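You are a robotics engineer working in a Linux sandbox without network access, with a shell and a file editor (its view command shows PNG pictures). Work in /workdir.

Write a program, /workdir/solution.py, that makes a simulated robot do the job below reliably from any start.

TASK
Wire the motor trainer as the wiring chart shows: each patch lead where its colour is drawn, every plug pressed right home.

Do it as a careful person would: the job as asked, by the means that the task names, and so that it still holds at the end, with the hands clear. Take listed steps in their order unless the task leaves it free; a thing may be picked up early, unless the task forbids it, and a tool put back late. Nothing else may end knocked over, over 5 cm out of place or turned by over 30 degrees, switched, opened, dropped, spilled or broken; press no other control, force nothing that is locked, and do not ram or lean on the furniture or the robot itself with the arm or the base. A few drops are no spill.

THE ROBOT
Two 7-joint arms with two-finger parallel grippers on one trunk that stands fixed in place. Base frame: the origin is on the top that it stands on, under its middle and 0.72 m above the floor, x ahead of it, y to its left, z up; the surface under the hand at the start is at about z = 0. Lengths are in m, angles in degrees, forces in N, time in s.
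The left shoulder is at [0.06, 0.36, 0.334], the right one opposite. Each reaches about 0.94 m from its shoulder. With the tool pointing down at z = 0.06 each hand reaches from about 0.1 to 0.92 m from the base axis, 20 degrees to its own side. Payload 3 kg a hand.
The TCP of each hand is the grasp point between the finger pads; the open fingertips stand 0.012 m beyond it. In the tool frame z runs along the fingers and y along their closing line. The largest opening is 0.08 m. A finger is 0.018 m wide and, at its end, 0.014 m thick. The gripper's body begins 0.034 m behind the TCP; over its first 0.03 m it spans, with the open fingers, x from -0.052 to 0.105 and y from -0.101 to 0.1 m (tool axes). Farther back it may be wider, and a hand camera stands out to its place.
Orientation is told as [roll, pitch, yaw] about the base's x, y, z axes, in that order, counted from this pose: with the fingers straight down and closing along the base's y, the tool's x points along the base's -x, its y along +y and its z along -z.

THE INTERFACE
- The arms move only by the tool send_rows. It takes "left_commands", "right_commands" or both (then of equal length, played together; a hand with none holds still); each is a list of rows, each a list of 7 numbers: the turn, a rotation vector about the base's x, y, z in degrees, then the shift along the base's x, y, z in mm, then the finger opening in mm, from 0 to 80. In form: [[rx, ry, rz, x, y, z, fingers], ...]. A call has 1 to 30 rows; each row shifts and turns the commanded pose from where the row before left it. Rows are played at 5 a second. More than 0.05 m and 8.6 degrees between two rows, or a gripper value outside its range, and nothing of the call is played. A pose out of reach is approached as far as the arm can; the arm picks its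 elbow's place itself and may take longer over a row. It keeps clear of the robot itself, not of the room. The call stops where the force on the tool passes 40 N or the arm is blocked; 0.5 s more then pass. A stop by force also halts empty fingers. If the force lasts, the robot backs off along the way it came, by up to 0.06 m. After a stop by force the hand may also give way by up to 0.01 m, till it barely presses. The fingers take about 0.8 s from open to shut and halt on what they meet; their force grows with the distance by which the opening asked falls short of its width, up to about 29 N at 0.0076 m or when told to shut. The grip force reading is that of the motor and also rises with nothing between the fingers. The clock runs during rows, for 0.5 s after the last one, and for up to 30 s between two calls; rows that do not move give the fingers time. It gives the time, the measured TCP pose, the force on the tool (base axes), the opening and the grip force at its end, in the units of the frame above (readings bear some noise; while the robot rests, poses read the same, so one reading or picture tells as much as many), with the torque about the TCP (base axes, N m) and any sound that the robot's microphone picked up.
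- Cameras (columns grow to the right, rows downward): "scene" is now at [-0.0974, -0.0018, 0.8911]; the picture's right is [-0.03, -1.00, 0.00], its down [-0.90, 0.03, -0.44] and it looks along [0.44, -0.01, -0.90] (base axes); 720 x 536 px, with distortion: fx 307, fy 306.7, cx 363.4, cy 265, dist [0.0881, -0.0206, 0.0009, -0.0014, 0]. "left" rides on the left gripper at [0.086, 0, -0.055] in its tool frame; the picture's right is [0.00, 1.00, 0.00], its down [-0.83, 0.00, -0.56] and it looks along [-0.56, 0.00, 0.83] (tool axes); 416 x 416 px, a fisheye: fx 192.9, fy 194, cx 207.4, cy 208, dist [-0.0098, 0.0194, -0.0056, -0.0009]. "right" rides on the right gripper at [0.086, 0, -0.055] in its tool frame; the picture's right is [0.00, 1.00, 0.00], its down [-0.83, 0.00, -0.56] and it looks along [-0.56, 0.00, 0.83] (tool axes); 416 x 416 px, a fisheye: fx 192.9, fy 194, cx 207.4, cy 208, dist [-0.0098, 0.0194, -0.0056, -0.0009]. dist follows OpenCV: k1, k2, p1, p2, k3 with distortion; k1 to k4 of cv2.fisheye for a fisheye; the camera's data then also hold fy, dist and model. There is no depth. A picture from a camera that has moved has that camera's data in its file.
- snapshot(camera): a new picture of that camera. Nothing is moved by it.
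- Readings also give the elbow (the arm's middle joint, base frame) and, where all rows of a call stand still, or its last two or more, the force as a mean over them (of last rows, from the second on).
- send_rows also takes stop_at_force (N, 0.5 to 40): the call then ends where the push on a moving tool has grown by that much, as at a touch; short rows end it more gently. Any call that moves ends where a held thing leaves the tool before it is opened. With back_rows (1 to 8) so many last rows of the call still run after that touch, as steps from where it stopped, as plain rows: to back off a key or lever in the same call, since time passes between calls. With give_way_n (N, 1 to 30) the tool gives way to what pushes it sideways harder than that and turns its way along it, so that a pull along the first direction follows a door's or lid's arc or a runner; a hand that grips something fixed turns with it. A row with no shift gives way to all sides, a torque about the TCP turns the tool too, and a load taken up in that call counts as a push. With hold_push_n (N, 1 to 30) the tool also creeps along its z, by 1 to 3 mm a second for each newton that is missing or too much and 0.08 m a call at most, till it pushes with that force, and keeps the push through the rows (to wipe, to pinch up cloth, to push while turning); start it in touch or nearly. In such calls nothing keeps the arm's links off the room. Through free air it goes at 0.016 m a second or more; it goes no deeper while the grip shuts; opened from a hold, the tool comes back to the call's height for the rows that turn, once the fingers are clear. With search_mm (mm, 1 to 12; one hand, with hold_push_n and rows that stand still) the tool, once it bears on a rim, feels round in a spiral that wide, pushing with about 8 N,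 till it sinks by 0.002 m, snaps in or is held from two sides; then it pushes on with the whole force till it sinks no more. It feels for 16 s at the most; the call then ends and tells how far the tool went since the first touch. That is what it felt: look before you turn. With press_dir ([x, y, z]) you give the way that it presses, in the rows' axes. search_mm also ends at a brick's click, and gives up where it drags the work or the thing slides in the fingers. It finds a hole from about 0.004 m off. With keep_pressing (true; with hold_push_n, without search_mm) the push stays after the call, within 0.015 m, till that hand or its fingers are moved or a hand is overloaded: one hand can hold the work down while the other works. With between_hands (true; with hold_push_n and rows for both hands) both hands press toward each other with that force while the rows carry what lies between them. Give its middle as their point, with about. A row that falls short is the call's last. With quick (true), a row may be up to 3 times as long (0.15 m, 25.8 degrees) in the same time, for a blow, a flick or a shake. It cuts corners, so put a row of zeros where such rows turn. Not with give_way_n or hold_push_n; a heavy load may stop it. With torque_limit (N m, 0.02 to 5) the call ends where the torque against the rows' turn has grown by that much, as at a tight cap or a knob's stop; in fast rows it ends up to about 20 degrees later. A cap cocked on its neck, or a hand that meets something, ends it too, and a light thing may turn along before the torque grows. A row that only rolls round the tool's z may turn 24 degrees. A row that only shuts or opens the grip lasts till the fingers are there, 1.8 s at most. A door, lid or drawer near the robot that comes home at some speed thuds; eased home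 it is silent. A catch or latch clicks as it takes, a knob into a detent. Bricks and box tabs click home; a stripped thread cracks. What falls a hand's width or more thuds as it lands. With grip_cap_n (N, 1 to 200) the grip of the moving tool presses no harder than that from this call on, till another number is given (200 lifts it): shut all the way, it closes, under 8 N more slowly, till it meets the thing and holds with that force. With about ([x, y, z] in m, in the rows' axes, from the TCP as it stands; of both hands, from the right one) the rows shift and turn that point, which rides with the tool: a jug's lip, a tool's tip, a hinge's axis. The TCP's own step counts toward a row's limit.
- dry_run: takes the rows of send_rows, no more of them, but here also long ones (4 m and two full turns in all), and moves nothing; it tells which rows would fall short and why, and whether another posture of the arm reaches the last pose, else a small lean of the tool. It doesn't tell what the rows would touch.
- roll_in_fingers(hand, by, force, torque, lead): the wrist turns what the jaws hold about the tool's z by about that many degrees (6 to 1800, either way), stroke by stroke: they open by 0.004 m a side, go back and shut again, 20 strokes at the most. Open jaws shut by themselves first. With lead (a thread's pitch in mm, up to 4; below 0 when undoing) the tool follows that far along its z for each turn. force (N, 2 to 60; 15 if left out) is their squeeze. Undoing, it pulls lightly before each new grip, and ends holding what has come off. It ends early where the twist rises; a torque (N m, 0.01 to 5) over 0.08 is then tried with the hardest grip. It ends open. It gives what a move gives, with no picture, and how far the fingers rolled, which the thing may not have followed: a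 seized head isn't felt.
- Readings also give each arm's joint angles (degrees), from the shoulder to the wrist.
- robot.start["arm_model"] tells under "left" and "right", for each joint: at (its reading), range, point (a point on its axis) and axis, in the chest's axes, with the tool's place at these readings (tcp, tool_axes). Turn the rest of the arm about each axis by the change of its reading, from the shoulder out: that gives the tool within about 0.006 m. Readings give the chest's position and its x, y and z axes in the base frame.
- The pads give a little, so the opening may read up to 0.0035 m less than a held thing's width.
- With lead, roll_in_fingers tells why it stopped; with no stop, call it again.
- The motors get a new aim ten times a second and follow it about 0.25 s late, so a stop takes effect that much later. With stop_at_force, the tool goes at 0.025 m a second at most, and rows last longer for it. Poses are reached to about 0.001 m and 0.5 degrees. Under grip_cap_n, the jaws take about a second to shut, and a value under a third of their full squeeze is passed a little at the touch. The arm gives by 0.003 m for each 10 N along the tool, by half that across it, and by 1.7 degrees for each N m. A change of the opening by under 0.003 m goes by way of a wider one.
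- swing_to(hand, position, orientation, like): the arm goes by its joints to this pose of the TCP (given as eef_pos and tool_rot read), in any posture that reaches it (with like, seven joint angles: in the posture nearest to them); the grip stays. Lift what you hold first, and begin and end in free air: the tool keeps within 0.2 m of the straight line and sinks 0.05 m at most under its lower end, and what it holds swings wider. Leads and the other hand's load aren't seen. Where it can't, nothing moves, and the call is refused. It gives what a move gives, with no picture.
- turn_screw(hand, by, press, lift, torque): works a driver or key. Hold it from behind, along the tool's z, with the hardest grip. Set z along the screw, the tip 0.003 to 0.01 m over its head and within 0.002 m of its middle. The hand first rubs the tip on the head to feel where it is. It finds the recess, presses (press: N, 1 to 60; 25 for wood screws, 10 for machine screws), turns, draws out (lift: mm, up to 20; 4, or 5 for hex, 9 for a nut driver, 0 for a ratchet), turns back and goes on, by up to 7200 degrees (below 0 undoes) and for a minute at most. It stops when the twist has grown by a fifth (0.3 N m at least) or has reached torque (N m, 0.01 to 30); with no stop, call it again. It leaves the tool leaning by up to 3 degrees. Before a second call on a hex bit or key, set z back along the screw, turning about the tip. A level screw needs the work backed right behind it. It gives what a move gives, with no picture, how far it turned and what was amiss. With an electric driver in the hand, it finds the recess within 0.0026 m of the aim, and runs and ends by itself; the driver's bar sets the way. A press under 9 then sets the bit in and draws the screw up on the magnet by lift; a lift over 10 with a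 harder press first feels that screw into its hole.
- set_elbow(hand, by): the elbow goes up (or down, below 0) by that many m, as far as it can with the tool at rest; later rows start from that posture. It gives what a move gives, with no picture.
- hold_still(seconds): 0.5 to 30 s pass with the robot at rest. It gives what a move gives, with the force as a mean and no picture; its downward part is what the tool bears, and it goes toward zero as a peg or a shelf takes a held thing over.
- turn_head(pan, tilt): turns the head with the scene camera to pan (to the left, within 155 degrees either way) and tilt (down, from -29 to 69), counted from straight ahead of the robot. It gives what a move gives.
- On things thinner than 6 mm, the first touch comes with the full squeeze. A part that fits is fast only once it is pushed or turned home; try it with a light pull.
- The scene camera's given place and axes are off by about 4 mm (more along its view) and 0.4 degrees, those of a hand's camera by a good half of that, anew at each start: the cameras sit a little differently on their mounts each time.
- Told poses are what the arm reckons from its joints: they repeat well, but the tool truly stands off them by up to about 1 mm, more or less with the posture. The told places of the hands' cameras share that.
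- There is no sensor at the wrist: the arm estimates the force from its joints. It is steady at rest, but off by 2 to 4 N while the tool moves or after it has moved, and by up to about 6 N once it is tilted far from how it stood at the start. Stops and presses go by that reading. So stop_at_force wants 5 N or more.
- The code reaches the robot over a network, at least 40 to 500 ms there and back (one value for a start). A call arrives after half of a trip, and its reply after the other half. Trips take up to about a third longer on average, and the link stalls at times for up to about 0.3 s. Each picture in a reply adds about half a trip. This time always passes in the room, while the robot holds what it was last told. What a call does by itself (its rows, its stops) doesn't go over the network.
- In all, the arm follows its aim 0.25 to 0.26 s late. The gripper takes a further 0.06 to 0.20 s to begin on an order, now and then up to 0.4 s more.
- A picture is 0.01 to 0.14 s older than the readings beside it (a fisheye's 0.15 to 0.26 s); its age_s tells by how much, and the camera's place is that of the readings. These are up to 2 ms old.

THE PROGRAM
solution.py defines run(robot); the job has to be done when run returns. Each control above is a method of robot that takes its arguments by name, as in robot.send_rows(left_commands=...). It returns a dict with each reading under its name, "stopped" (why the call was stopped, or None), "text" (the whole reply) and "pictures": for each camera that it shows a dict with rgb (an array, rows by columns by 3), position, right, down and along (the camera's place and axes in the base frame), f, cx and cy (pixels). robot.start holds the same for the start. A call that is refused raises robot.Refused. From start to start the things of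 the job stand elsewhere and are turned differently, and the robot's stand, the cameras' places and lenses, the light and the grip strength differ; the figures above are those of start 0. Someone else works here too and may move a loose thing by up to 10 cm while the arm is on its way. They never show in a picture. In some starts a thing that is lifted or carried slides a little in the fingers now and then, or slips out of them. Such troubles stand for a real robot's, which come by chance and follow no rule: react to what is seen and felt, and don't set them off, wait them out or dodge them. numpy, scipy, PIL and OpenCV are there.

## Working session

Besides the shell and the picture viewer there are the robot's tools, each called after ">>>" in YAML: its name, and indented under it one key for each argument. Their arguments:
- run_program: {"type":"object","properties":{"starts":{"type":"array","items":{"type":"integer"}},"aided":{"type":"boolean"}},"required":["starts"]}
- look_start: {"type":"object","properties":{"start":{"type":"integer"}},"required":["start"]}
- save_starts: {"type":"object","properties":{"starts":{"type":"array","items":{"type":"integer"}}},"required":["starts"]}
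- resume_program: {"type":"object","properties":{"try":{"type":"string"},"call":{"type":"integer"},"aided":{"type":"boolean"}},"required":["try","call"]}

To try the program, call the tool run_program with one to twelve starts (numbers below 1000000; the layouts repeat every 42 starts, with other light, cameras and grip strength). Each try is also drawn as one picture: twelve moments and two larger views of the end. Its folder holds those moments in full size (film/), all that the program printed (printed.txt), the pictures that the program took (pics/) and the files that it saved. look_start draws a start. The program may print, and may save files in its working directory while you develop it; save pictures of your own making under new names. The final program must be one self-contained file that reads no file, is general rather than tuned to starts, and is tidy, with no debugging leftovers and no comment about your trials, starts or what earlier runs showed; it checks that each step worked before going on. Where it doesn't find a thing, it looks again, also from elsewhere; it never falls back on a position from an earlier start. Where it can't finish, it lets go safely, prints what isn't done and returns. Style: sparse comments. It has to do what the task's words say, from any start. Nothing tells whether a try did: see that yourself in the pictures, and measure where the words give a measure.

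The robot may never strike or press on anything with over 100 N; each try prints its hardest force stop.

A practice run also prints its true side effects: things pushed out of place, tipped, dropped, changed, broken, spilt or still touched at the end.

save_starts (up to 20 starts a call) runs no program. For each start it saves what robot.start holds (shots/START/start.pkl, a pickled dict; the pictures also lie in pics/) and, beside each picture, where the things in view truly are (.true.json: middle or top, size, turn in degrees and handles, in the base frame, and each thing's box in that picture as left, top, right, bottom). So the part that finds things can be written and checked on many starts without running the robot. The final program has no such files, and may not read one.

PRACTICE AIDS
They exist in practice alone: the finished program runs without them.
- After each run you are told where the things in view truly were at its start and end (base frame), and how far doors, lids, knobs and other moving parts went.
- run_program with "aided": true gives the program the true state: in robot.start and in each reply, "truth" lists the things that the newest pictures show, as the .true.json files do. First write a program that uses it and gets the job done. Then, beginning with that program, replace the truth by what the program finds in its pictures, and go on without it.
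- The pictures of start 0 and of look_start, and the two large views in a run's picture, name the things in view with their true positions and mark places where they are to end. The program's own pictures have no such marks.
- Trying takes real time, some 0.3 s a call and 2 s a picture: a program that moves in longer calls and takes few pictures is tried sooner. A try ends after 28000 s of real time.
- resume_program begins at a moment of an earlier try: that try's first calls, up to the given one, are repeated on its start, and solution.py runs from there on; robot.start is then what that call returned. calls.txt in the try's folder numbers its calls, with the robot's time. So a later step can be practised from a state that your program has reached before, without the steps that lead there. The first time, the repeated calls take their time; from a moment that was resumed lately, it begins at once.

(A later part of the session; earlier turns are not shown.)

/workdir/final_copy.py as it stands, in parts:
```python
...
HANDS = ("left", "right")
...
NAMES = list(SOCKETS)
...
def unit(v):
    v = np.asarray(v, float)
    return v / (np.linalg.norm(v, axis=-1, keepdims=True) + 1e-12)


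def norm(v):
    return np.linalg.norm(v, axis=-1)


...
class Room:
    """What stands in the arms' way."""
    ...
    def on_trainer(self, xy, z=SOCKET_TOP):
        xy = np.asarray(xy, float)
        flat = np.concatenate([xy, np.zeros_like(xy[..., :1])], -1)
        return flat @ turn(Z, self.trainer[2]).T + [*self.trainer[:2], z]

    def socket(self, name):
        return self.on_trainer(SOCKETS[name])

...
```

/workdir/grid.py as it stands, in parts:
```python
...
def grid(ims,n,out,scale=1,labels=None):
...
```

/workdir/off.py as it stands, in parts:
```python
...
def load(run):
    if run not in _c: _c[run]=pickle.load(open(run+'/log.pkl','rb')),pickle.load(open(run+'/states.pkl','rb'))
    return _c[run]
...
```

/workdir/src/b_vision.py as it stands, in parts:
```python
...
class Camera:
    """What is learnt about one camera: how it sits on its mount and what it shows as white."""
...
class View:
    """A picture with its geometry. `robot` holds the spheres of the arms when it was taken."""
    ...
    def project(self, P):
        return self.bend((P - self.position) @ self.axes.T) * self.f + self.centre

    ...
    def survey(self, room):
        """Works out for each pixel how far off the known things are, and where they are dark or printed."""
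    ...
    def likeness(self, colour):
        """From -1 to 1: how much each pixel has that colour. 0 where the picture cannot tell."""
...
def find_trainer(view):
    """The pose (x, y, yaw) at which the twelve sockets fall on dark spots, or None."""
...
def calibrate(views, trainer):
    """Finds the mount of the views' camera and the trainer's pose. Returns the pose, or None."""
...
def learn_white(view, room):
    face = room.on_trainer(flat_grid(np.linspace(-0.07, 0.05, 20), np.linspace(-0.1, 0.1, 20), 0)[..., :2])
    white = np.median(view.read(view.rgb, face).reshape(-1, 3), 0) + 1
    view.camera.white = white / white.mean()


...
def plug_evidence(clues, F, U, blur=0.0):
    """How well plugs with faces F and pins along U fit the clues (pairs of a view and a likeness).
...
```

>>> run_program:
  starts: [40,41,75,78,86,87,88,89,91,92,93,94]

```text
start 40: the program ran to its end; ended at 1391 s after 794 calls; force stops 1, the hardest at 40 N; side effects: none; picture: runs/051_start40/film.png
truly, at the start (base frame, m): red patch lead middle [0.296, 0.156, 0.003]; red banana plug middle [0.218, 0.167, 0.006], turned -115.0 degrees; red banana plug middle [0.206, 0.14, 0.006], turned -115.0 degrees; black patch lead middle [0.443, 0.294, 0.003]; black banana plug middle [0.35, 0.284, 0.006], turned -75.0 degrees; black banana plug middle [0.358, 0.255, 0.006], turned -75.0 degrees; yellow patch lead middle [0.36, 0.337, 0.003]; yellow banana plug middle [0.269, 0.36, 0.006], turned -96.0 degrees; yellow banana plug middle [0.266, 0.331, 0.006], turned -96.0 degrees; blue patch lead middle [0.234, -0.064, 0.005]; blue banana plug middle [0.165, -0.017, 0.006], turned -77.0 degrees; blue banana plug middle [0.172, -0.047, 0.006], turned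 -77.0 degrees; green patch lead middle [0.275, -0.128, 0.003]; green banana plug middle [0.183, -0.111, 0.006], turned -91.0 degrees; green banana plug middle [0.182, -0.141, 0.006], turned -91.0 degrees; orange patch lead middle [0.368, -0.284, 0.002]
truly, at the end (base frame, m): red patch lead middle [0.405, 0.085, 0.062]; red banana plug middle [0.425, 0.098, 0.045], turned -5.0 degrees; red banana plug middle [0.425, 0.042, 0.045], turned -44.0 degrees; black patch lead middle [0.417, 0.076, 0.083]; black banana plug middle [0.381, 0.042, 0.045], turned -53.0 degrees; black banana plug middle [0.387, 0.098, 0.045], turned -179.0 degrees; yellow patch lead middle [0.327, 0.053, 0.066]; yellow banana plug middle [0.329, 0.042, 0.045], turned -4.0 degrees; yellow banana plug middle [0.329, 0.098, 0.045], turned 0.0 degrees; blue patch lead middle [0.359, -0.028, 0.072]; blue banana plug middle [0.403, -0.002, 0.045], turned 163.0 degrees; blue banana plug middle [0.337, -0.064, 0.045], turned -166.0 degrees; green patch lead middle [0.409, -0.043, 0.098]; green banana plug middle [0.381, -0.064, 0.045], turned -164.0 degrees; green banana plug middle [0.355, -0.002, 0.045], turned -59.0 degrees; orange patch lead middle [0.268, -0.008, 0.047]

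start 41: the program ran to its end; ended at 1533 s after 858 calls; force stops 0; side effects: none; picture: runs/051_start41/film.png
truly, at the start (base frame, m): red patch lead middle [0.29, 0.162, 0.004]; red banana plug middle [0.201, 0.164, 0.006], turned -93.0 degrees; red banana plug middle [0.2, 0.134, 0.006], turned -93.0 degrees; black patch lead middle [0.297, 0.212, 0.003]; black banana plug middle [0.219, 0.264, 0.006], turned -114.0 degrees; black banana plug middle [0.207, 0.236, 0.006], turned -114.0 degrees; yellow patch lead middle [0.39, 0.317, 0.003]; yellow banana plug middle [0.318, 0.376, 0.006], turned -121.0 degrees; yellow banana plug middle [0.303, 0.351, 0.006], turned -121.0 degrees; blue patch lead middle [0.441, -0.187, 0.003]; blue banana plug middle [0.354, -0.151, 0.006], turned -103.0 degrees; blue banana plug middle [0.348, -0.181, 0.006], turned -103.0 degrees; green patch lead middle [0.252, -0.183, 0.003]; green banana plug middle [0.162, -0.159, 0.006], turned -95.0 degrees; green banana plug middle [0.159, -0.189, 0.006], turned -95.0 degrees; orange patch lead middle [0.411, -0.266, 0.002]
truly, at the end (base frame, m): red patch lead middle [0.438, 0.056, 0.07]; red banana plug middle [0.425, 0.098, 0.045], turned 2.0 degrees; red banana plug middle [0.425, 0.042, 0.045], turned -10.0 degrees; black patch lead middle [0.408, 0.109, 0.093]; black banana plug middle [0.381, 0.042, 0.045], turned -84.0 degrees; black banana plug middle [0.387, 0.098, 0.045], turned 0.0 degrees; yellow patch lead middle [0.336, 0.108, 0.064]; yellow banana plug middle [0.329, 0.042, 0.045], turned -47.0 degrees; yellow banana plug middle [0.329, 0.098, 0.045], turned -75.0 degrees; blue patch lead middle [0.388, -0.063, 0.057]; blue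 banana plug middle [0.337, -0.064, 0.045], turned -164.0 degrees; blue banana plug middle [0.403, -0.002, 0.045], turned -177.0 degrees; green patch lead middle [0.354, -0.068, 0.065]; green banana plug middle [0.381, -0.064, 0.045], turned -165.0 degrees; green banana plug middle [0.355, -0.002, 0.045], turned -63.0 degrees; orange patch lead middle [0.345, 0.012, 0.09]

start 75: the program ran to its end; ended at 2434 s after 1210 calls; force stops 0; side effects: none; picture: runs/051_start75/film.png
truly, at the start (base frame, m): red patch lead middle [0.284, 0.186, 0.003]; red banana plug middle [0.198, 0.149, 0.006], turned -57.0 degrees; red banana plug middle [0.214, 0.124, 0.006], turned -57.0 degrees; black patch lead middle [0.37, 0.277, 0.005]; black banana plug middle [0.278, 0.259, 0.006], turned -71.0 degrees; black banana plug middle [0.288, 0.231, 0.006], turned -69.0 degrees; yellow patch lead middle [0.361, 0.276, 0.004]; yellow banana plug middle [0.293, 0.341, 0.006], turned -124.0 degrees; yellow banana plug middle [0.276, 0.316, 0.006], turned -125.0 degrees; blue patch lead middle [0.245, -0.152, 0.003]; blue banana plug middle [0.175, -0.09, 0.006], turned -122.0 degrees; blue banana plug middle [0.159, -0.115, 0.006], turned -122.0 degrees; green patch lead middle [0.451, -0.254, 0.003]; green banana plug middle [0.379, -0.193, 0.006], turned -118.0 degrees; green banana plug middle [0.365, -0.219, 0.006], turned -122.0 degrees; orange patch lead middle [0.496, -0.275, 0.004]
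truly, at the end (base frame, m): red patch lead middle [0.449, 0.098, 0.101]; red banana plug middle [0.425, 0.042, 0.045], turned -90.0 degrees; red banana plug middle [0.425, 0.098, 0.045], turned 0.0 degrees; black patch lead middle [0.357, 0.089, 0.086]; black banana plug middle [0.381, 0.042, 0.045], turned -102.0 degrees; black banana plug middle [0.387, 0.098, 0.045], turned 0.0 degrees; yellow patch lead middle [0.371, 0.079, 0.079]; yellow banana plug middle [0.329, 0.098, 0.045], turned -90.0 degrees; yellow banana plug middle [0.329, 0.042, 0.045], turned 108.0 degrees; blue patch lead middle [0.395, -0.061, 0.06]; blue banana plug middle [0.337, -0.064, 0.045], turned -168.0 degrees; blue banana plug middle [0.403, -0.002, 0.045], turned -133.0 degrees; green patch lead middle [0.373, -0.033, 0.067]; green banana plug middle [0.355, -0.002, 0.045], turned -18.0 degrees; green banana plug middle [0.381, -0.064, 0.045], turned -43.0 degrees; orange patch lead middle [0.331, 0.005, 0.062]
the green plug did not go into socket B
the plug has shifted in the fingers
the fingers met something beside the yellow plug
no room to take the yellow plug
the right arm did not get where it was sent

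start 78: the program ran to its end; ended at 1753 s after 802 calls; force stops 0; side effects: none; picture: runs/051_start78/film.png
truly, at the start (base frame, m): red patch lead middle [0.24, 0.155, 0.003]; red banana plug middle [0.153, 0.126, 0.006], turned -68.0 degrees; red banana plug middle [0.164, 0.098, 0.006], turned -68.0 degrees; black patch lead middle [0.298, 0.223, 0.003]; black banana plug middle [0.212, 0.186, 0.006], turned -58.0 degrees; black banana plug middle [0.228, 0.161, 0.006], turned -58.0 degrees; yellow patch lead middle [0.407, 0.337, 0.003]; yellow banana plug middle [0.317, 0.363, 0.006], turned -97.0 degrees; yellow banana plug middle [0.313, 0.333, 0.006], turned -97.0 degrees; blue patch lead middle [0.269, -0.167, 0.003]; blue banana plug middle [0.201, -0.106, 0.006], turned -128.0 degrees; blue banana plug middle [0.182, -0.13, 0.006], turned -128.0 degrees; green patch lead middle [0.371, -0.226, 0.003]; green banana plug middle [0.279, -0.205, 0.006], turned -94.0 degrees; green banana plug middle [0.278, -0.235, 0.006], turned -94.0 degrees; orange patch lead middle [0.447, -0.286, 0.002]
truly, at the end (base frame, m): red patch lead middle [0.403, 0.071, 0.074]; red banana plug middle [0.425, 0.098, 0.045], turned 1.0 degrees; red banana plug middle [0.425, 0.042, 0.045], turned 166.0 degrees; black patch lead middle [0.39, 0.049, 0.065]; black banana plug middle [0.387, 0.098, 0.045], turned -1.0 degrees; black banana plug middle [0.381, 0.042, 0.045], turned -14.0 degrees; yellow patch lead middle [0.362, 0.102, 0.083]; yellow banana plug middle [0.329, 0.042, 0.045], turned -47.0 degrees; yellow banana plug middle [0.329, 0.098, 0.045], turned -75.0 degrees; blue patch lead middle [0.384, -0.069, 0.059]; blue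 banana plug middle [0.337, -0.064, 0.045], turned -166.0 degrees; blue banana plug middle [0.403, -0.002, 0.045], turned -165.0 degrees; green patch lead middle [0.349, -0.069, 0.064]; green banana plug middle [0.381, -0.064, 0.045], turned -180.0 degrees; green banana plug middle [0.355, -0.002, 0.045], turned -61.0 degrees; orange patch lead middle [0.278, -0.023, 0.051]

start 86: the program ran to its end; ended at 1694 s after 787 calls; force stops 0; side effects: none; picture: runs/051_start86/film.png
truly, at the start (base frame, m): red patch lead middle [0.325, 0.203, 0.003]; red banana plug middle [0.23, 0.202, 0.006], turned -74.0 degrees; red banana plug middle [0.238, 0.173, 0.006], turned -74.0 degrees; black patch lead middle [0.438, 0.288, 0.005]; black banana plug middle [0.347, 0.26, 0.006], turned -63.0 degrees; black banana plug middle [0.364, 0.233, 0.006], turned -65.0 degrees; yellow patch lead middle [0.494, 0.303, 0.004]; yellow banana plug middle [0.419, 0.361, 0.006], turned -123.0 degrees; yellow banana plug middle [0.403, 0.32, 0.006], turned -110.0 degrees; blue patch lead middle [0.436, -0.159, 0.004]; blue banana plug middle [0.346, -0.135, 0.006], turned -95.0 degrees; blue banana plug middle [0.343, -0.164, 0.006], turned -96.0 degrees; green patch lead middle [0.459, -0.173, 0.006]; green banana plug middle [0.375, -0.214, 0.006], turned -60.0 degrees; green banana plug middle [0.394, -0.241, 0.006], turned -51.0 degrees; orange patch lead middle [0.345, -0.242, 0.002]
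truly, at the end (base frame, m): red patch lead middle [0.468, 0.082, 0.08]; red banana plug middle [0.425, 0.042, 0.045], turned 154.0 degrees; red banana plug middle [0.425, 0.098, 0.045], turned 147.0 degrees; black patch lead middle [0.371, 0.11, 0.064]; black banana plug middle [0.381, 0.042, 0.045], turned -69.0 degrees; black banana plug middle [0.387, 0.098, 0.045], turned -8.0 degrees; yellow patch lead middle [0.328, 0.051, 0.064]; yellow banana plug middle [0.329, 0.098, 0.045], turned 85.0 degrees; yellow banana plug middle [0.329, 0.042, 0.045], turned -144.0 degrees; blue patch lead middle [0.361, -0.039, 0.072]; blue banana plug middle [0.403, -0.002, 0.045], turned -45.0 degrees; blue banana plug middle [0.337, -0.064, 0.045], turned 14.0 degrees; green patch lead middle [0.413, -0.031, 0.072]; green banana plug middle [0.381, -0.064, 0.045], turned -75.0 degrees; green banana plug middle [0.355, -0.002, 0.045], turned -59.0 degrees; orange patch lead middle [0.325, -0.027, 0.076]
the fingers met something beside the red plug
the fingers met something beside the red plug

start 87: the program ran to its end; ended at 1560 s after 820 calls; force stops 0; side effects: none; picture: runs/051_start87/film.png
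truly, at the start (base frame, m): red patch lead middle [0.25, 0.145, 0.003]; red banana plug middle [0.18, 0.099, 0.006], turned -69.0 degrees; red banana plug middle [0.191, 0.071, 0.006], turned -69.0 degrees; black patch lead middle [0.325, 0.183, 0.003]; black banana plug middle [0.248, 0.234, 0.006], turned -119.0 degrees; black banana plug middle [0.234, 0.208, 0.006], turned -119.0 degrees; yellow patch lead middle [0.318, 0.275, 0.003]; yellow banana plug middle [0.251, 0.341, 0.006], turned -125.0 degrees; yellow banana plug middle [0.234, 0.316, 0.006], turned -125.0 degrees; blue patch lead middle [0.256, -0.121, 0.003]; blue banana plug middle [0.165, -0.093, 0.006], turned -87.0 degrees; blue banana plug middle [0.167, -0.123, 0.006], turned -87.0 degrees; green patch lead middle [0.348, -0.183, 0.003]; green banana plug middle [0.259, -0.157, 0.006], turned -97.0 degrees; green banana plug middle [0.255, -0.187, 0.006], turned -97.0 degrees; orange patch lead middle [0.502, -0.256, 0.002]
truly, at the end (base frame, m): red patch lead middle [0.386, 0.097, 0.083]; red banana plug middle [0.425, 0.042, 0.045], turned -21.0 degrees; red banana plug middle [0.425, 0.098, 0.045], turned 0.0 degrees; black patch lead middle [0.374, 0.11, 0.065]; black banana plug middle [0.381, 0.042, 0.045], turned -102.0 degrees; black banana plug middle [0.387, 0.098, 0.045], turned -14.0 degrees; yellow patch lead middle [0.34, 0.078, 0.072]; yellow banana plug middle [0.329, 0.042, 0.045], turned 44.0 degrees; yellow banana plug middle [0.329, 0.098, 0.045], turned 0.0 degrees; blue patch lead middle [0.38, -0.016, 0.07]; blue banana plug middle [0.403, -0.002, 0.045], turned 136.0 degrees; blue banana plug middle [0.337, -0.064, 0.045], turned 91.0 degrees; green patch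 lead middle [0.363, -0.076, 0.067]; green banana plug middle [0.381, -0.064, 0.045], turned -164.0 degrees; green banana plug middle [0.355, -0.002, 0.045], turned -63.0 degrees; orange patch lead middle [0.348, -0.001, 0.081]
the fingers met something beside the blue plug
the blue plug was missed

start 88: the program ran to its end; ended at 1507 s after 721 calls; force stops 0; side effects: none; picture: runs/051_start88/film.png
truly, at the start (base frame, m): red patch lead middle [0.307, 0.208, 0.003]; red banana plug middle [0.213, 0.202, 0.006], turned -77.0 degrees; red banana plug middle [0.22, 0.173, 0.006], turned -77.0 degrees; black patch lead middle [0.465, 0.241, 0.003]; black banana plug middle [0.411, 0.27, 0.006], turned -119.0 degrees; black banana plug middle [0.396, 0.244, 0.006], turned -119.0 degrees; yellow patch lead middle [0.368, 0.399, 0.003]; yellow banana plug middle [0.276, 0.385, 0.006], turned -72.0 degrees; yellow banana plug middle [0.285, 0.356, 0.006], turned -72.0 degrees; blue patch lead middle [0.368, -0.162, 0.003]; blue banana plug middle [0.279, -0.137, 0.006], turned -96.0 degrees; blue banana plug middle [0.275, -0.167, 0.006], turned -96.0 degrees; green patch lead middle [0.451, -0.237, 0.003]; green banana plug middle [0.369, -0.192, 0.006], turned -109.0 degrees; green banana plug middle [0.359, -0.22, 0.006], turned -109.0 degrees; orange patch lead middle [0.27, -0.158, 0.004]
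truly, at the end (base frame, m): red patch lead middle [0.41, 0.107, 0.064]; red banana plug middle [0.425, 0.042, 0.045], turned -105.0 degrees; black patch lead middle [0.388, 0.098, 0.078]; black banana plug middle [0.387, 0.098, 0.045], turned -75.0 degrees; yellow patch lead middle [0.337, 0.117, 0.086]; yellow banana plug middle [0.329, 0.042, 0.045], turned -79.0 degrees; blue patch lead middle [0.389, -0.068, 0.06]; blue banana plug middle [0.403, -0.002, 0.045], turned -135.0 degrees; green patch lead middle [0.414, -0.033, 0.078]; green banana plug middle [0.381, -0.064, 0.045], turned -89.0 degrees; orange patch lead middle [0.34, 0.001, 0.074]; orange banana plug middle [0.293, -0.064, 0.045], turned -165.0 degrees; test motor middle [0.445, -0.875, 0.059], turned 0.0 degrees

start 89: the program ran to its end; ended at 1223 s after 706 calls; force stops 0; side effects: none; picture: runs/051_start89/film.png
truly, at the start (base frame, m): red patch lead middle [0.251, 0.159, 0.003]; red banana plug middle [0.166, 0.12, 0.006], turned -58.0 degrees; red banana plug middle [0.182, 0.095, 0.006], turned -58.0 degrees; black patch lead middle [0.275, 0.174, 0.005]; black banana plug middle [0.193, 0.212, 0.006], turned -115.0 degrees; black banana plug middle [0.181, 0.185, 0.006], turned -115.0 degrees; yellow patch lead middle [0.468, 0.377, 0.003]; yellow banana plug middle [0.374, 0.38, 0.006], turned -83.0 degrees; yellow banana plug middle [0.378, 0.35, 0.006], turned -83.0 degrees; blue patch lead middle [0.36, -0.142, 0.003]; blue banana plug middle [0.267, -0.139, 0.006], turned -82.0 degrees; blue banana plug middle [0.271, -0.169, 0.006], turned -82.0 degrees; green patch lead middle [0.352, -0.197, 0.005]; green banana plug middle [0.261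, -0.202, 0.006], turned -75.0 degrees; green banana plug middle [0.265, -0.236, 0.006], turned -75.0 degrees; orange patch lead middle [0.35, -0.23, 0.002]
truly, at the end (base frame, m): red patch lead middle [0.399, 0.105, 0.073]; red banana plug middle [0.425, 0.042, 0.045], turned -90.0 degrees; red banana plug middle [0.425, 0.098, 0.045], turned 0.0 degrees; black patch lead middle [0.384, 0.113, 0.066]; black banana plug middle [0.381, 0.042, 0.045], turned -92.0 degrees; black banana plug middle [0.387, 0.098, 0.045], turned -16.0 degrees; yellow patch lead middle [0.355, 0.103, 0.073]; yellow banana plug middle [0.329, 0.042, 0.045], turned -46.0 degrees; yellow banana plug middle [0.329, 0.098, 0.045], turned -75.0 degrees; blue patch lead middle [0.344, -0.053, 0.066]; blue banana plug middle [0.337, -0.064, 0.045], turned 180.0 degrees; blue banana plug middle [0.403, -0.002, 0.045], turned -133.0 degrees; green patch lead middle [0.351, -0.074, 0.076]; green banana plug middle [0.381, -0.064, 0.045], turned -166.0 degrees; green banana plug middle [0.355, -0.002, 0.045], turned -64.0 degrees; orange patch lead middle [0.267, -0.019, 0.048]

start 91: the program ran to its end; ended at 1367 s after 764 calls; force stops 0; side effects: none; picture: runs/051_start91/film.png
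truly, at the start (base frame, m): red patch lead middle [0.237, 0.155, 0.003]; red banana plug middle [0.15, 0.123, 0.006], turned -63.0 degrees; red banana plug middle [0.163, 0.097, 0.006], turned -63.0 degrees; black patch lead middle [0.401, 0.257, 0.003]; black banana plug middle [0.307, 0.263, 0.006], turned -84.0 degrees; black banana plug middle [0.31, 0.233, 0.006], turned -84.0 degrees; yellow patch lead middle [0.251, 0.262, 0.003]; yellow banana plug middle [0.161, 0.245, 0.006], turned -76.0 degrees; yellow banana plug middle [0.169, 0.215, 0.006], turned -76.0 degrees; blue patch lead middle [0.3, -0.12, 0.003]; blue banana plug middle [0.207, -0.112, 0.006], turned -65.0 degrees; blue banana plug middle [0.22, -0.139, 0.006], turned -65.0 degrees; green patch lead middle [0.292, -0.209, 0.003]; green banana plug middle [0.199, -0.218, 0.006], turned -75.0 degrees; green banana plug middle [0.206, -0.247, 0.006], turned -75.0 degrees; orange patch lead middle [0.509, -0.311, 0.002]
truly, at the end (base frame, m): red patch lead middle [0.426, 0.116, 0.089]; red banana plug middle [0.425, 0.098, 0.045], turned 0.0 degrees; red banana plug middle [0.425, 0.042, 0.045], turned 90.0 degrees; black patch lead middle [0.415, 0.062, 0.061]; black banana plug middle [0.381, 0.042, 0.045], turned 165.0 degrees; black banana plug middle [0.387, 0.098, 0.045], turned -2.0 degrees; yellow patch lead middle [0.341, 0.115, 0.084]; yellow banana plug middle [0.329, 0.042, 0.045], turned -83.0 degrees; yellow banana plug middle [0.329, 0.098, 0.045], turned 0.0 degrees; blue patch lead middle [0.346, -0.041, 0.067]; blue banana plug middle [0.337, -0.064, 0.045], turned -165.0 degrees; blue banana plug middle [0.403, -0.002, 0.045], turned 74.0 degrees; green patch lead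 middle [0.349, -0.067, 0.064]; green banana plug middle [0.381, -0.064, 0.045], turned -152.0 degrees; green banana plug middle [0.355, -0.002, 0.045], turned -64.0 degrees; orange patch lead middle [0.301, -0.017, 0.065]

start 92: the program ran to its end; ended at 1420 s after 755 calls; force stops 0; side effects: none; picture: runs/051_start92/film.png
truly, at the start (base frame, m): red patch lead middle [0.225, 0.068, 0.006]; red banana plug middle [0.165, 0.075, 0.006], turned -129.0 degrees; red banana plug middle [0.146, 0.052, 0.006], turned -129.0 degrees; black patch lead middle [0.295, 0.19, 0.003]; black banana plug middle [0.205, 0.217, 0.006], turned -97.0 degrees; black banana plug middle [0.202, 0.187, 0.006], turned -97.0 degrees; yellow patch lead middle [0.28, 0.258, 0.003]; yellow banana plug middle [0.215, 0.325, 0.006], turned -127.0 degrees; yellow banana plug middle [0.197, 0.301, 0.006], turned -127.0 degrees; blue patch lead middle [0.224, -0.078, 0.003]; blue banana plug middle [0.15, -0.027, 0.006], turned -87.0 degrees; blue banana plug middle [0.152, -0.057, 0.006], turned -87.0 degrees; green patch lead middle [0.259, -0.217, 0.003]; green banana plug middle [0.171, -0.184, 0.006], turned -101.0 degrees; green banana plug middle [0.166, -0.214, 0.006], turned -101.0 degrees; orange patch lead middle [0.419, -0.402, 0.002]
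truly, at the end (base frame, m): red patch lead middle [0.43, 0.062, 0.069]; red banana plug middle [0.425, 0.098, 0.045], turned -17.0 degrees; red banana plug middle [0.425, 0.042, 0.045], turned 55.0 degrees; black patch lead middle [0.365, 0.106, 0.063]; black banana plug middle [0.381, 0.042, 0.045], turned -92.0 degrees; black banana plug middle [0.387, 0.098, 0.045], turned 0.0 degrees; yellow patch lead middle [0.315, 0.109, 0.065]; yellow banana plug middle [0.329, 0.042, 0.045], turned -67.0 degrees; yellow banana plug middle [0.329, 0.098, 0.045], turned -1.0 degrees; blue patch lead middle [0.365, -0.066, 0.075]; blue banana plug middle [0.403, -0.002, 0.045], turned 179.0 degrees; blue banana plug middle [0.337, -0.064, 0.045], turned -125.0 degrees; green patch lead middle [0.353, -0.072, 0.068]; green banana plug middle [0.381, -0.064, 0.045], turned -165.0 degrees; green banana plug middle [0.355, -0.002, 0.045], turned -60.0 degrees; orange patch lead middle [0.34, -0.002, 0.084]

start 93: the program ran to its end; ended at 1845 s after 1016 calls; force stops 0; side effects: none; picture: runs/051_start93/film.png
truly, at the start (base frame, m): red patch lead middle [0.232, 0.17, 0.005]; red banana plug middle [0.174, 0.15, 0.006], turned -113.0 degrees; red banana plug middle [0.162, 0.123, 0.006], turned -113.0 degrees; black patch lead middle [0.224, 0.196, 0.003]; black banana plug middle [0.152, 0.256, 0.006], turned -121.0 degrees; black banana plug middle [0.137, 0.23, 0.006], turned -121.0 degrees; yellow patch lead middle [0.389, 0.391, 0.003]; yellow banana plug middle [0.305, 0.35, 0.006], turned -55.0 degrees; yellow banana plug middle [0.322, 0.326, 0.006], turned -55.0 degrees; blue patch lead middle [0.234, -0.123, 0.005]; blue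 banana plug middle [0.156, -0.092, 0.006], turned -57.0 degrees; blue banana plug middle [0.172, -0.117, 0.006], turned -57.0 degrees; green patch lead middle [0.231, -0.161, 0.003]; green banana plug middle [0.138, -0.181, 0.006], turned -59.0 degrees; green banana plug middle [0.154, -0.207, 0.006], turned -59.0 degrees; orange patch lead middle [0.36, -0.341, 0.002]
truly, at the end (base frame, m): red patch lead middle [0.379, 0.052, 0.063]; red banana plug middle [0.375, 0.042, 0.045], turned -43.0 degrees; black patch lead middle [0.376, 0.088, 0.084]; black banana plug middle [0.331, 0.042, 0.045], turned -89.0 degrees; black banana plug middle [0.337, 0.098, 0.045], turned -14.0 degrees; yellow patch lead middle [0.279, 0.102, 0.065]; yellow banana plug middle [0.279, 0.042, 0.045], turned 1.0 degrees; blue patch lead middle [0.325, -0.05, 0.065]; blue banana plug middle [0.353, -0.002, 0.045], turned 64.0 degrees; blue banana plug middle [0.287, -0.064, 0.045], turned -149.0 degrees; green patch lead middle [0.361, -0.023, 0.084]; green banana plug middle [0.331, -0.064, 0.045], turned -119.0 degrees; green banana plug middle [0.305, -0.002, 0.045], turned -76.0 degrees; orange patch lead middle [0.263, 0.03, 0.073]; orange banana plug middle [0.243, -0.064, 0.045], turned -164.0 degrees; orange banana plug middle [0.241, 0.098, 0.045], turned -58.0 degrees
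the held plug does not reach the trainer
the held plug does not reach the trainer

start 94: the program ran to its end; ended at 1457 s after 765 calls; force stops 0; side effects: none; picture: runs/051_start94/film.png
truly, at the start (base frame, m): red patch lead middle [0.274, 0.161, 0.003]; red banana plug middle [0.213, 0.14, 0.006], turned -107.0 degrees; red banana plug middle [0.204, 0.112, 0.006], turned -107.0 degrees; black patch lead middle [0.322, 0.242, 0.003]; black banana plug middle [0.229, 0.248, 0.006], turned -84.0 degrees; black banana plug middle [0.232, 0.218, 0.006], turned -84.0 degrees; yellow patch lead middle [0.385, 0.367, 0.003]; yellow banana plug middle [0.292, 0.353, 0.006], turned -73.0 degrees; yellow banana plug middle [0.301, 0.325, 0.006], turned -73.0 degrees; blue patch lead middle [0.267, -0.122, 0.003]; blue banana plug middle [0.184, -0.078, 0.006], turned -100.0 degrees; blue banana plug middle [0.179, -0.108, 0.006], turned -100.0 degrees; green patch lead middle [0.485, -0.185, 0.003]; green banana plug middle [0.392, -0.204, 0.006], turned -65.0 degrees; green banana plug middle [0.405, -0.231, 0.006], turned -65.0 degrees; orange patch lead middle [0.321, -0.319, 0.002]
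truly, at the end (base frame, m): red patch lead middle [0.417, 0.07, 0.061]; red banana plug middle [0.425, 0.098, 0.046], turned -25.0 degrees; red banana plug middle [0.425, 0.042, 0.045], turned -30.0 degrees; black patch lead middle [0.367, 0.105, 0.064]; black banana plug middle [0.381, 0.042, 0.045], turned -105.0 degrees; black banana plug middle [0.387, 0.098, 0.045], turned -1.0 degrees; yellow patch lead middle [0.344, 0.11, 0.078]; yellow banana plug middle [0.329, 0.042, 0.045], turned 1.0 degrees; yellow banana plug middle [0.329, 0.098, 0.045], turned 0.0 degrees; blue patch lead middle [0.363, -0.066, 0.08]; blue banana plug middle [0.403, -0.002, 0.045], turned 110.0 degrees; blue banana plug middle [0.337, -0.064, 0.045], turned -165.0 degrees; green patch lead middle [0.402, -0.008, 0.074]; green banana plug middle [0.355, -0.002, 0.045], turned 94.0 degrees; green banana plug middle [0.381, -0.064, 0.045], turned 83.0 degrees; orange patch lead middle [0.347, 0.012, 0.089]
```

```bash
cd /workdir; ls runs/051_start88 runs/051_start88/film; ls runs/051_start88/pics | tail -12; head -c 600 runs/051_start88/calls.txt; tail -15 runs/051_start88/calls.txt | cut -c1-200; cat runs/051_start88/printed.txt
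```

```text
runs/051_start88:
calls.txt
film
film.png
pics
printed.txt
solution.py

runs/051_start88/film:
00_0s.png
01_46s.png
02_86s.png
03_142s.png
04_231s.png
05_363s.png
06_505s.png
07_698s.png
08_862s.png
09_1061s.png
10_1241s.png
11_1507s.png
743_right.json
743_right.png
755_right.json
755_right.png
770_right.json
770_right.png
773_right.json
773_right.png
776_right.json
776_right.png
779_right.json
779_right.png
1 3.9 s swing_to
2 5.7 s swing_to
3 9.1 s swing_to
4 9.5 s snapshot
5 13.5 s swing_to
6 15.9 s swing_to
7 17.0 s send_rows
8 17.4 s snapshot
9 19.7 s swing_to
10 20.8 s send_rows
11 21.2 s snapshot
12 23.7 s swing_to
13 24.8 s send_rows
14 25.2 s snapshot
15 27.7 s swing_to
16 28.8 s send_rows
17 29.1 s snapshot
18 33.2 s swing_to
19 36.2 s swing_to
20 39.5 s swing_to
21 42.1 s swing_to
22 43.3 s send_rows
23 43.6 s snapshot
24 46.0 s swing_to
25 47.1 s send_rows
26 47.5 s snapshot
27 50.1 s swing_to
28 51.2 s send_rows
29 51.6 s snapshot
30 54.1 s swing_to
31 55.2 s send_rows
32 55.6 s snapsh707 1476.8 s snapshot
708 1481.3 s swing_to
709 1482.5 s send_rows
710 1482.9 s snapshot
711 1485.2 s swing_to
712 1486.3 s send_rows
713 1486.7 s snapshot
714 1490.2 s swing_to
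715 1491.3 s send_rows
716 1491.7 s snapshot
717 1494.9 s send_rows
718 1498.4 s send_rows
719 1500.3 s send_rows
720 1504.3 s swing_to
721 1507.3 s swing_to
```

View /workdir/runs/051_start88/film.png

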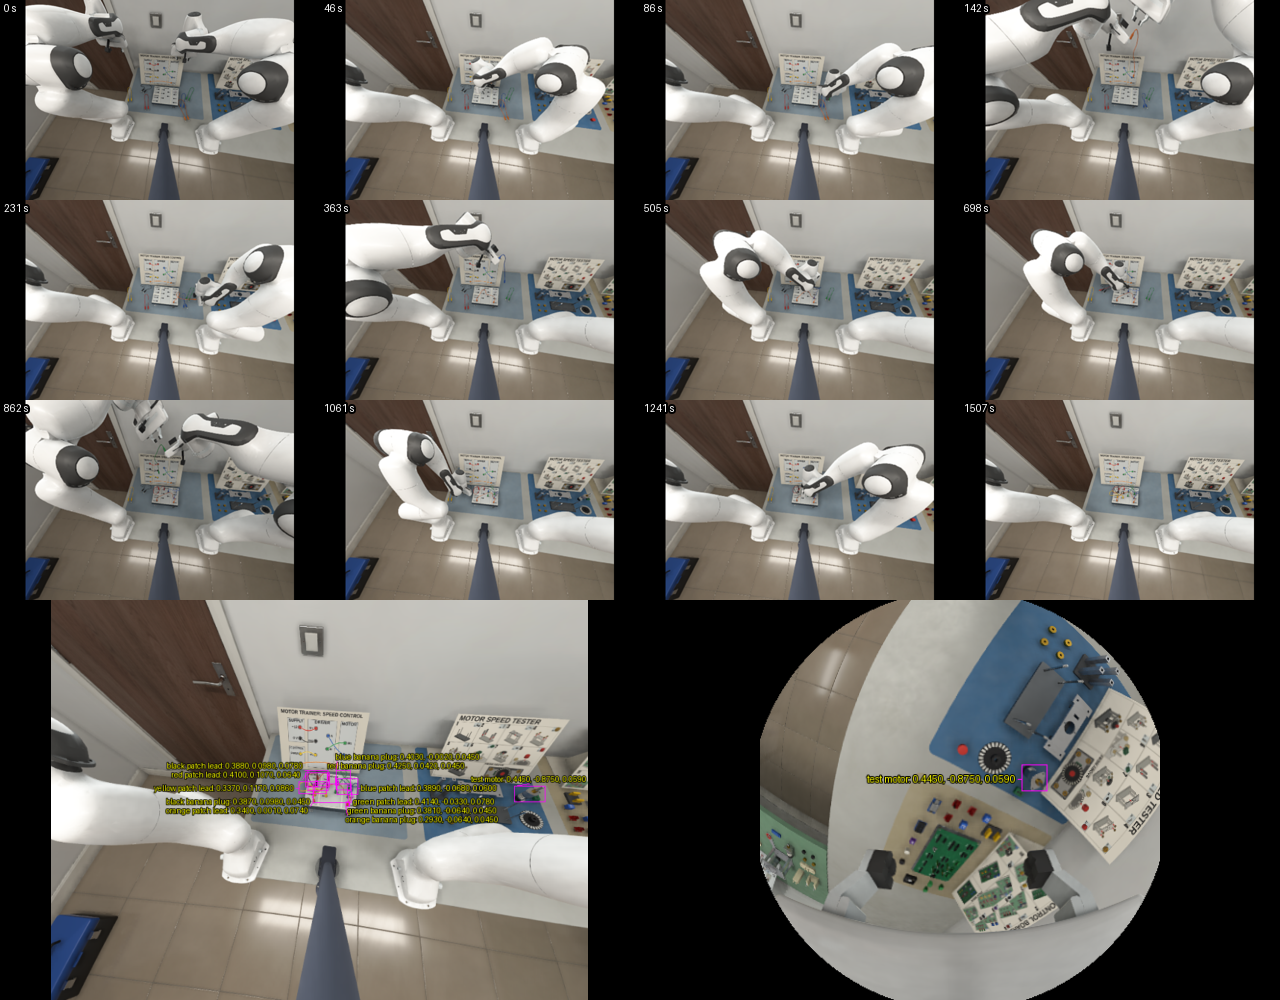

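```bash
cd /workdir && cat runs/051_start88/pics/779_right.json; ls runs/051_start88/pics | head -30; cat grid.py; cat off.py
```

```text
{"position": [0.3138, -0.0925, 0.2395], "right": [-0.6773, 0.7026, 0.2183], "down": [0.6757, 0.4766, 0.5625], "along": [0.2911, 0.5285, -0.7975], "f": 192.9, "cx": 207.4, "cy": 208.0, "fy": 194.0, "dist": [-0.0098, 0.0194, -0.0056, -0.0009], "model": "fisheye", "age_s": 0.221}000_left.json
000_left.png
000_right.json
000_right.png
000_scene.json
000_scene.png
005_scene.json
005_scene.png
010_left.json
010_left.png
013_left.json
013_left.png
017_left.json
017_left.png
021_left.json
021_left.png
029_right.json
029_right.png
033_right.json
033_right.png
037_right.json
037_right.png
040_right.json
040_right.png
044_right.json
044_right.png
048_right.json
048_right.png
052_right.json
052_right.png
import cv2,numpy as np,sys
def grid(ims,n,out,scale=1,labels=None):
    ims=[cv2.resize(i,None,fx=scale,fy=scale,interpolation=cv2.INTER_CUBIC) if scale!=1 else i.copy() for i in ims]
    h=max(i.shape[0] for i in ims); w=max(i.shape[1] for i in ims)
    G=np.zeros((h*((len(ims)+n-1)//n),w*n,3),np.uint8)
    for k,i in enumerate(ims):
        if i.ndim==2: i=np.dstack([i]*3)
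        i=np.ascontiguousarray(i)
        if labels: cv2.putText(i,str(labels[k]),(3,14),0,0.45,(0,255,255),1)
        G[k//n*h:k//n*h+i.shape[0],k%n*w:k%n*w+i.shape[1]]=i
    cv2.imwrite(out,G)
if __name__=='__main__':
    grid([cv2.imread(f) for f in sys.argv[3:]],int(sys.argv[1]),'v/a.png',float(sys.argv[2]),[f.split('/')[-1] for f in sys.argv[3:]])
# offline access to a logged run: from off import *; job,view=at('runs/X',snap_index)
import pickle,numpy as np
exec(''.join(open('/workdir/'+f).read() for f in ('src/a_core.py','src/b_vision.py','src/c_motion.py','src/d_task.py','dev.py')))
note=lambda *a:print(*a)
np.set_printoptions(precision=4,suppress=True,linewidth=200,legacy='1.25')
_c={}
def load(run):
    if run not in _c: _c[run]=pickle.load(open(run+'/log.pkl','rb')),pickle.load(open(run+'/states.pkl','rb'))
    return _c[run]
def state(run,n):
    j=revive(load(run)[1][n]); j.robot=None; return j
def at(run,i):
    t,c,r=load(run)[0][i]; j=state(run,r['n']); return j,j.view_of(r['pictures'][c],c)
_st=state
def state(run,n):
    j=_st(run,n)
    j.__dict__.setdefault('barred',{h:[] for h in HANDS})
    return j
```

```bash
cd /workdir && cat > meas.py <<'E'
# meas.py RUNPREFIX : height of each plug over its socket in the last inspection pictures (no log needed)
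import sys,glob,json
from off import *
from grid import grid
WIRE={'+12':'red','V+':'red','0 V':'black','GND':'black','PWM':'yellow','IN':'yellow','A':'blue','M2':'blue','B':'green','M1':'green','COUNT':'orange','ENC':'orange'}
def pic(f):
    d={k:(np.array(v) if isinstance(v,list) else v) for k,v in json.load(open(f[:-3]+'json')).items()}
    d['rgb']=cv2.imread(f)[...,::-1].copy(); return d
none=(np.zeros((1,3))+9,np.array([0.01]))
print('run      ',*['%6s'%n for n in NAMES])
ims=[];lb=[]
for d in sorted(glob.glob('runs/'+sys.argv[1]+'*')):
    files=sorted(glob.glob(d+'/pics/*.png'),key=lambda f:int(f.split('/')[-1].split('_')[0]))
    cams={};tr={}
    room=Room([np.array([0.06,0.36,0]),np.array([0.06,-0.36,0])])
    for h in HANDS:
        cams[h]=Camera()
        V=[View(pic(f),cams[h],none) for f in [f for f in files if f.endswith(h+'.png') and '/000_' not in f][:4]]
        for v in V: v.survey(Room(room.bases))
        tr[h]=calibrate(V,find_trainer(V[0])); room.trainer=tr[h]; learn_white(V[0],room)
    last=[f for f in files if 'scene' not in f][-3:]
    V=[(View(pic(f),cams[h],none).survey(room),h) for f in last for h in HANDS if f.endswith(h+'.png')]
    out=[]
    for n in NAMES:
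        s=room.socket(n)
        clues=[(v,v.likeness(WIRE[n])) for v,h in V if unit(v.position-s)[2]<0.95]
        for v,_ in clues: v.dark[:]=0; v.maps={}
        clues=[(v,v.likeness(WIRE[n])) for v,_ in clues]
        g=np.array(list(product(np.arange(-3,3.1,.5),np.arange(-3,3.1,.5),np.arange(-4,12,0.25))))*0.001
        t,m=plug_evidence(clues,s+g,np.tile(-Z,(len(g),1)))
        t=t/m-0.01*(norm(g[:,:2])/0.002)**2
        out.append((g[t.argmax(),2]*1000,t.max()))
    print(d[5:].ljust(9)[-9:],*['%6.1f'%o[0] for o in out]); print(' '*9,*['%6.2f'%o[1] for o in out])
    for v,h in V:
        c=v.project(room.on_trainer((0,0),0.05)).round().astype(int); c=np.clip(c,140,276)
        ims.append(cv2.resize(v.picture['rgb'][c[1]-140:c[1]+140,c[0]-140:c[0]+140,::-1],(520,520),interpolation=cv2.INTER_CUBIC)); lb.append(d[5:])
for k in range(0,len(ims),12): grid(ims[k:k+12],3,'v/m%d.png'%(k//12),1,lb[k:k+12])
E
python3 meas.py 046_start62; python3 meas.py 051
```

```text
run          +12    0 V    PWM  COUNT     V+    GND     IN      A      B     M1     M2    ENC
6_start62   -4.0    1.0    1.5    1.5   -2.3   -1.5   -2.0   -4.0    0.8   -3.8   -3.8    0.8
            0.62   0.28   0.67   0.60   0.59   0.57   0.59   0.50   0.48   0.55   0.60   0.55
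run          +12    0 V    PWM  COUNT     V+    GND     IN      A      B     M1     M2    ENC
1_start40   -2.8   -0.8    0.0   -0.8   -1.2   -0.8    0.0   -2.5   -1.2   -3.8   -3.8   -1.2
            0.67   0.46   0.58   0.64   0.74   0.87   0.57   0.75   0.76   0.28   0.86   0.80
1_start41    1.0   -1.5    0.8   -1.2    1.5    0.2   -0.8   -4.0   -1.2   -0.2   -4.0   -1.8
            0.60   0.75   0.32   0.57   0.57   0.53   0.56   0.51   0.31   0.31   0.52   0.72
1_start75    1.5   -1.8   -2.3   -2.3   -3.5   -0.5   -1.0   -4.0   -0.5    1.8   -0.5   -1.0
            0.30   0.41   0.50   0.50   0.62   0.57   0.61   0.41   0.55   0.54   0.56   0.62
1_start78   -2.5    1.8    0.5   -1.0    1.0   -0.5    0.8   -3.5   -1.0   -3.5   -3.5    1.5
            0.73   0.32   0.65   0.57   0.62   0.68   0.58   0.71   0.64   0.80   0.52   0.69
1_start86   -0.2   -0.5    1.5   -2.8   -0.5   -0.5    0.2   -0.8    1.0   -0.5   -1.0   -1.2
            0.81   0.67   0.55   0.90   0.84   0.73   0.73   0.79   0.44   0.32   0.70   0.73
1_start87   -2.5    0.0    0.5   -2.5   -1.0   -1.0   -0.8   -3.5   -0.8    1.5   -1.2   -0.8
            0.57   0.19   0.57   0.77   0.81   0.81   0.55   0.24   0.32   0.32   0.85   0.77
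1_start88   -3.8   -0.8    1.2   -1.0   -3.8    1.2    1.2   -4.0   -3.8   -4.0   -4.0   -2.3
            0.67   0.71   0.63   0.63   0.72   0.41   0.59   0.23   0.63   0.63   0.35   0.67
1_start89   -1.5    1.0    0.0    1.2   -1.2   -0.5    0.8   -3.8   -1.0   -3.8   -4.0    1.0
            0.71   0.57   0.66   0.63   0.76   0.78   0.48   0.72   0.61   0.77   0.61   0.71
1_start91   -3.8   -2.3   -0.5   -1.0   -0.8   -0.8   -1.0   -3.5   -2.0   -3.8    1.0    1.0
            0.67   0.83   0.72   0.56   0.66   0.78   0.63   0.72   0.67   0.65   0.03   0.57
1_start92   -2.0   -1.0   11.8   -1.0   -0.5    0.0   -0.8   -3.0   -1.5   -3.3    0.5    1.0
            0.77   0.67   0.46   0.61   0.68   0.61   0.60   0.47   0.58   0.32   0.59   0.73
1_start93   -4.0   -2.0    0.8    1.2   -3.5   -1.0   -1.2    1.5   -4.0   -3.5   -4.0   -0.8
            0.59   0.78   0.67   0.62   0.70   0.79   0.51   0.64   0.38   0.43   0.81   0.74
1_start94   -0.5    0.2    1.2    1.2    0.0    1.0   -0.8    1.0   -1.0   -3.8   -1.5   -1.0
            0.77   0.51   0.38   0.68   0.57   0.46   0.60   0.40   0.24   0.39   0.84   0.74
```

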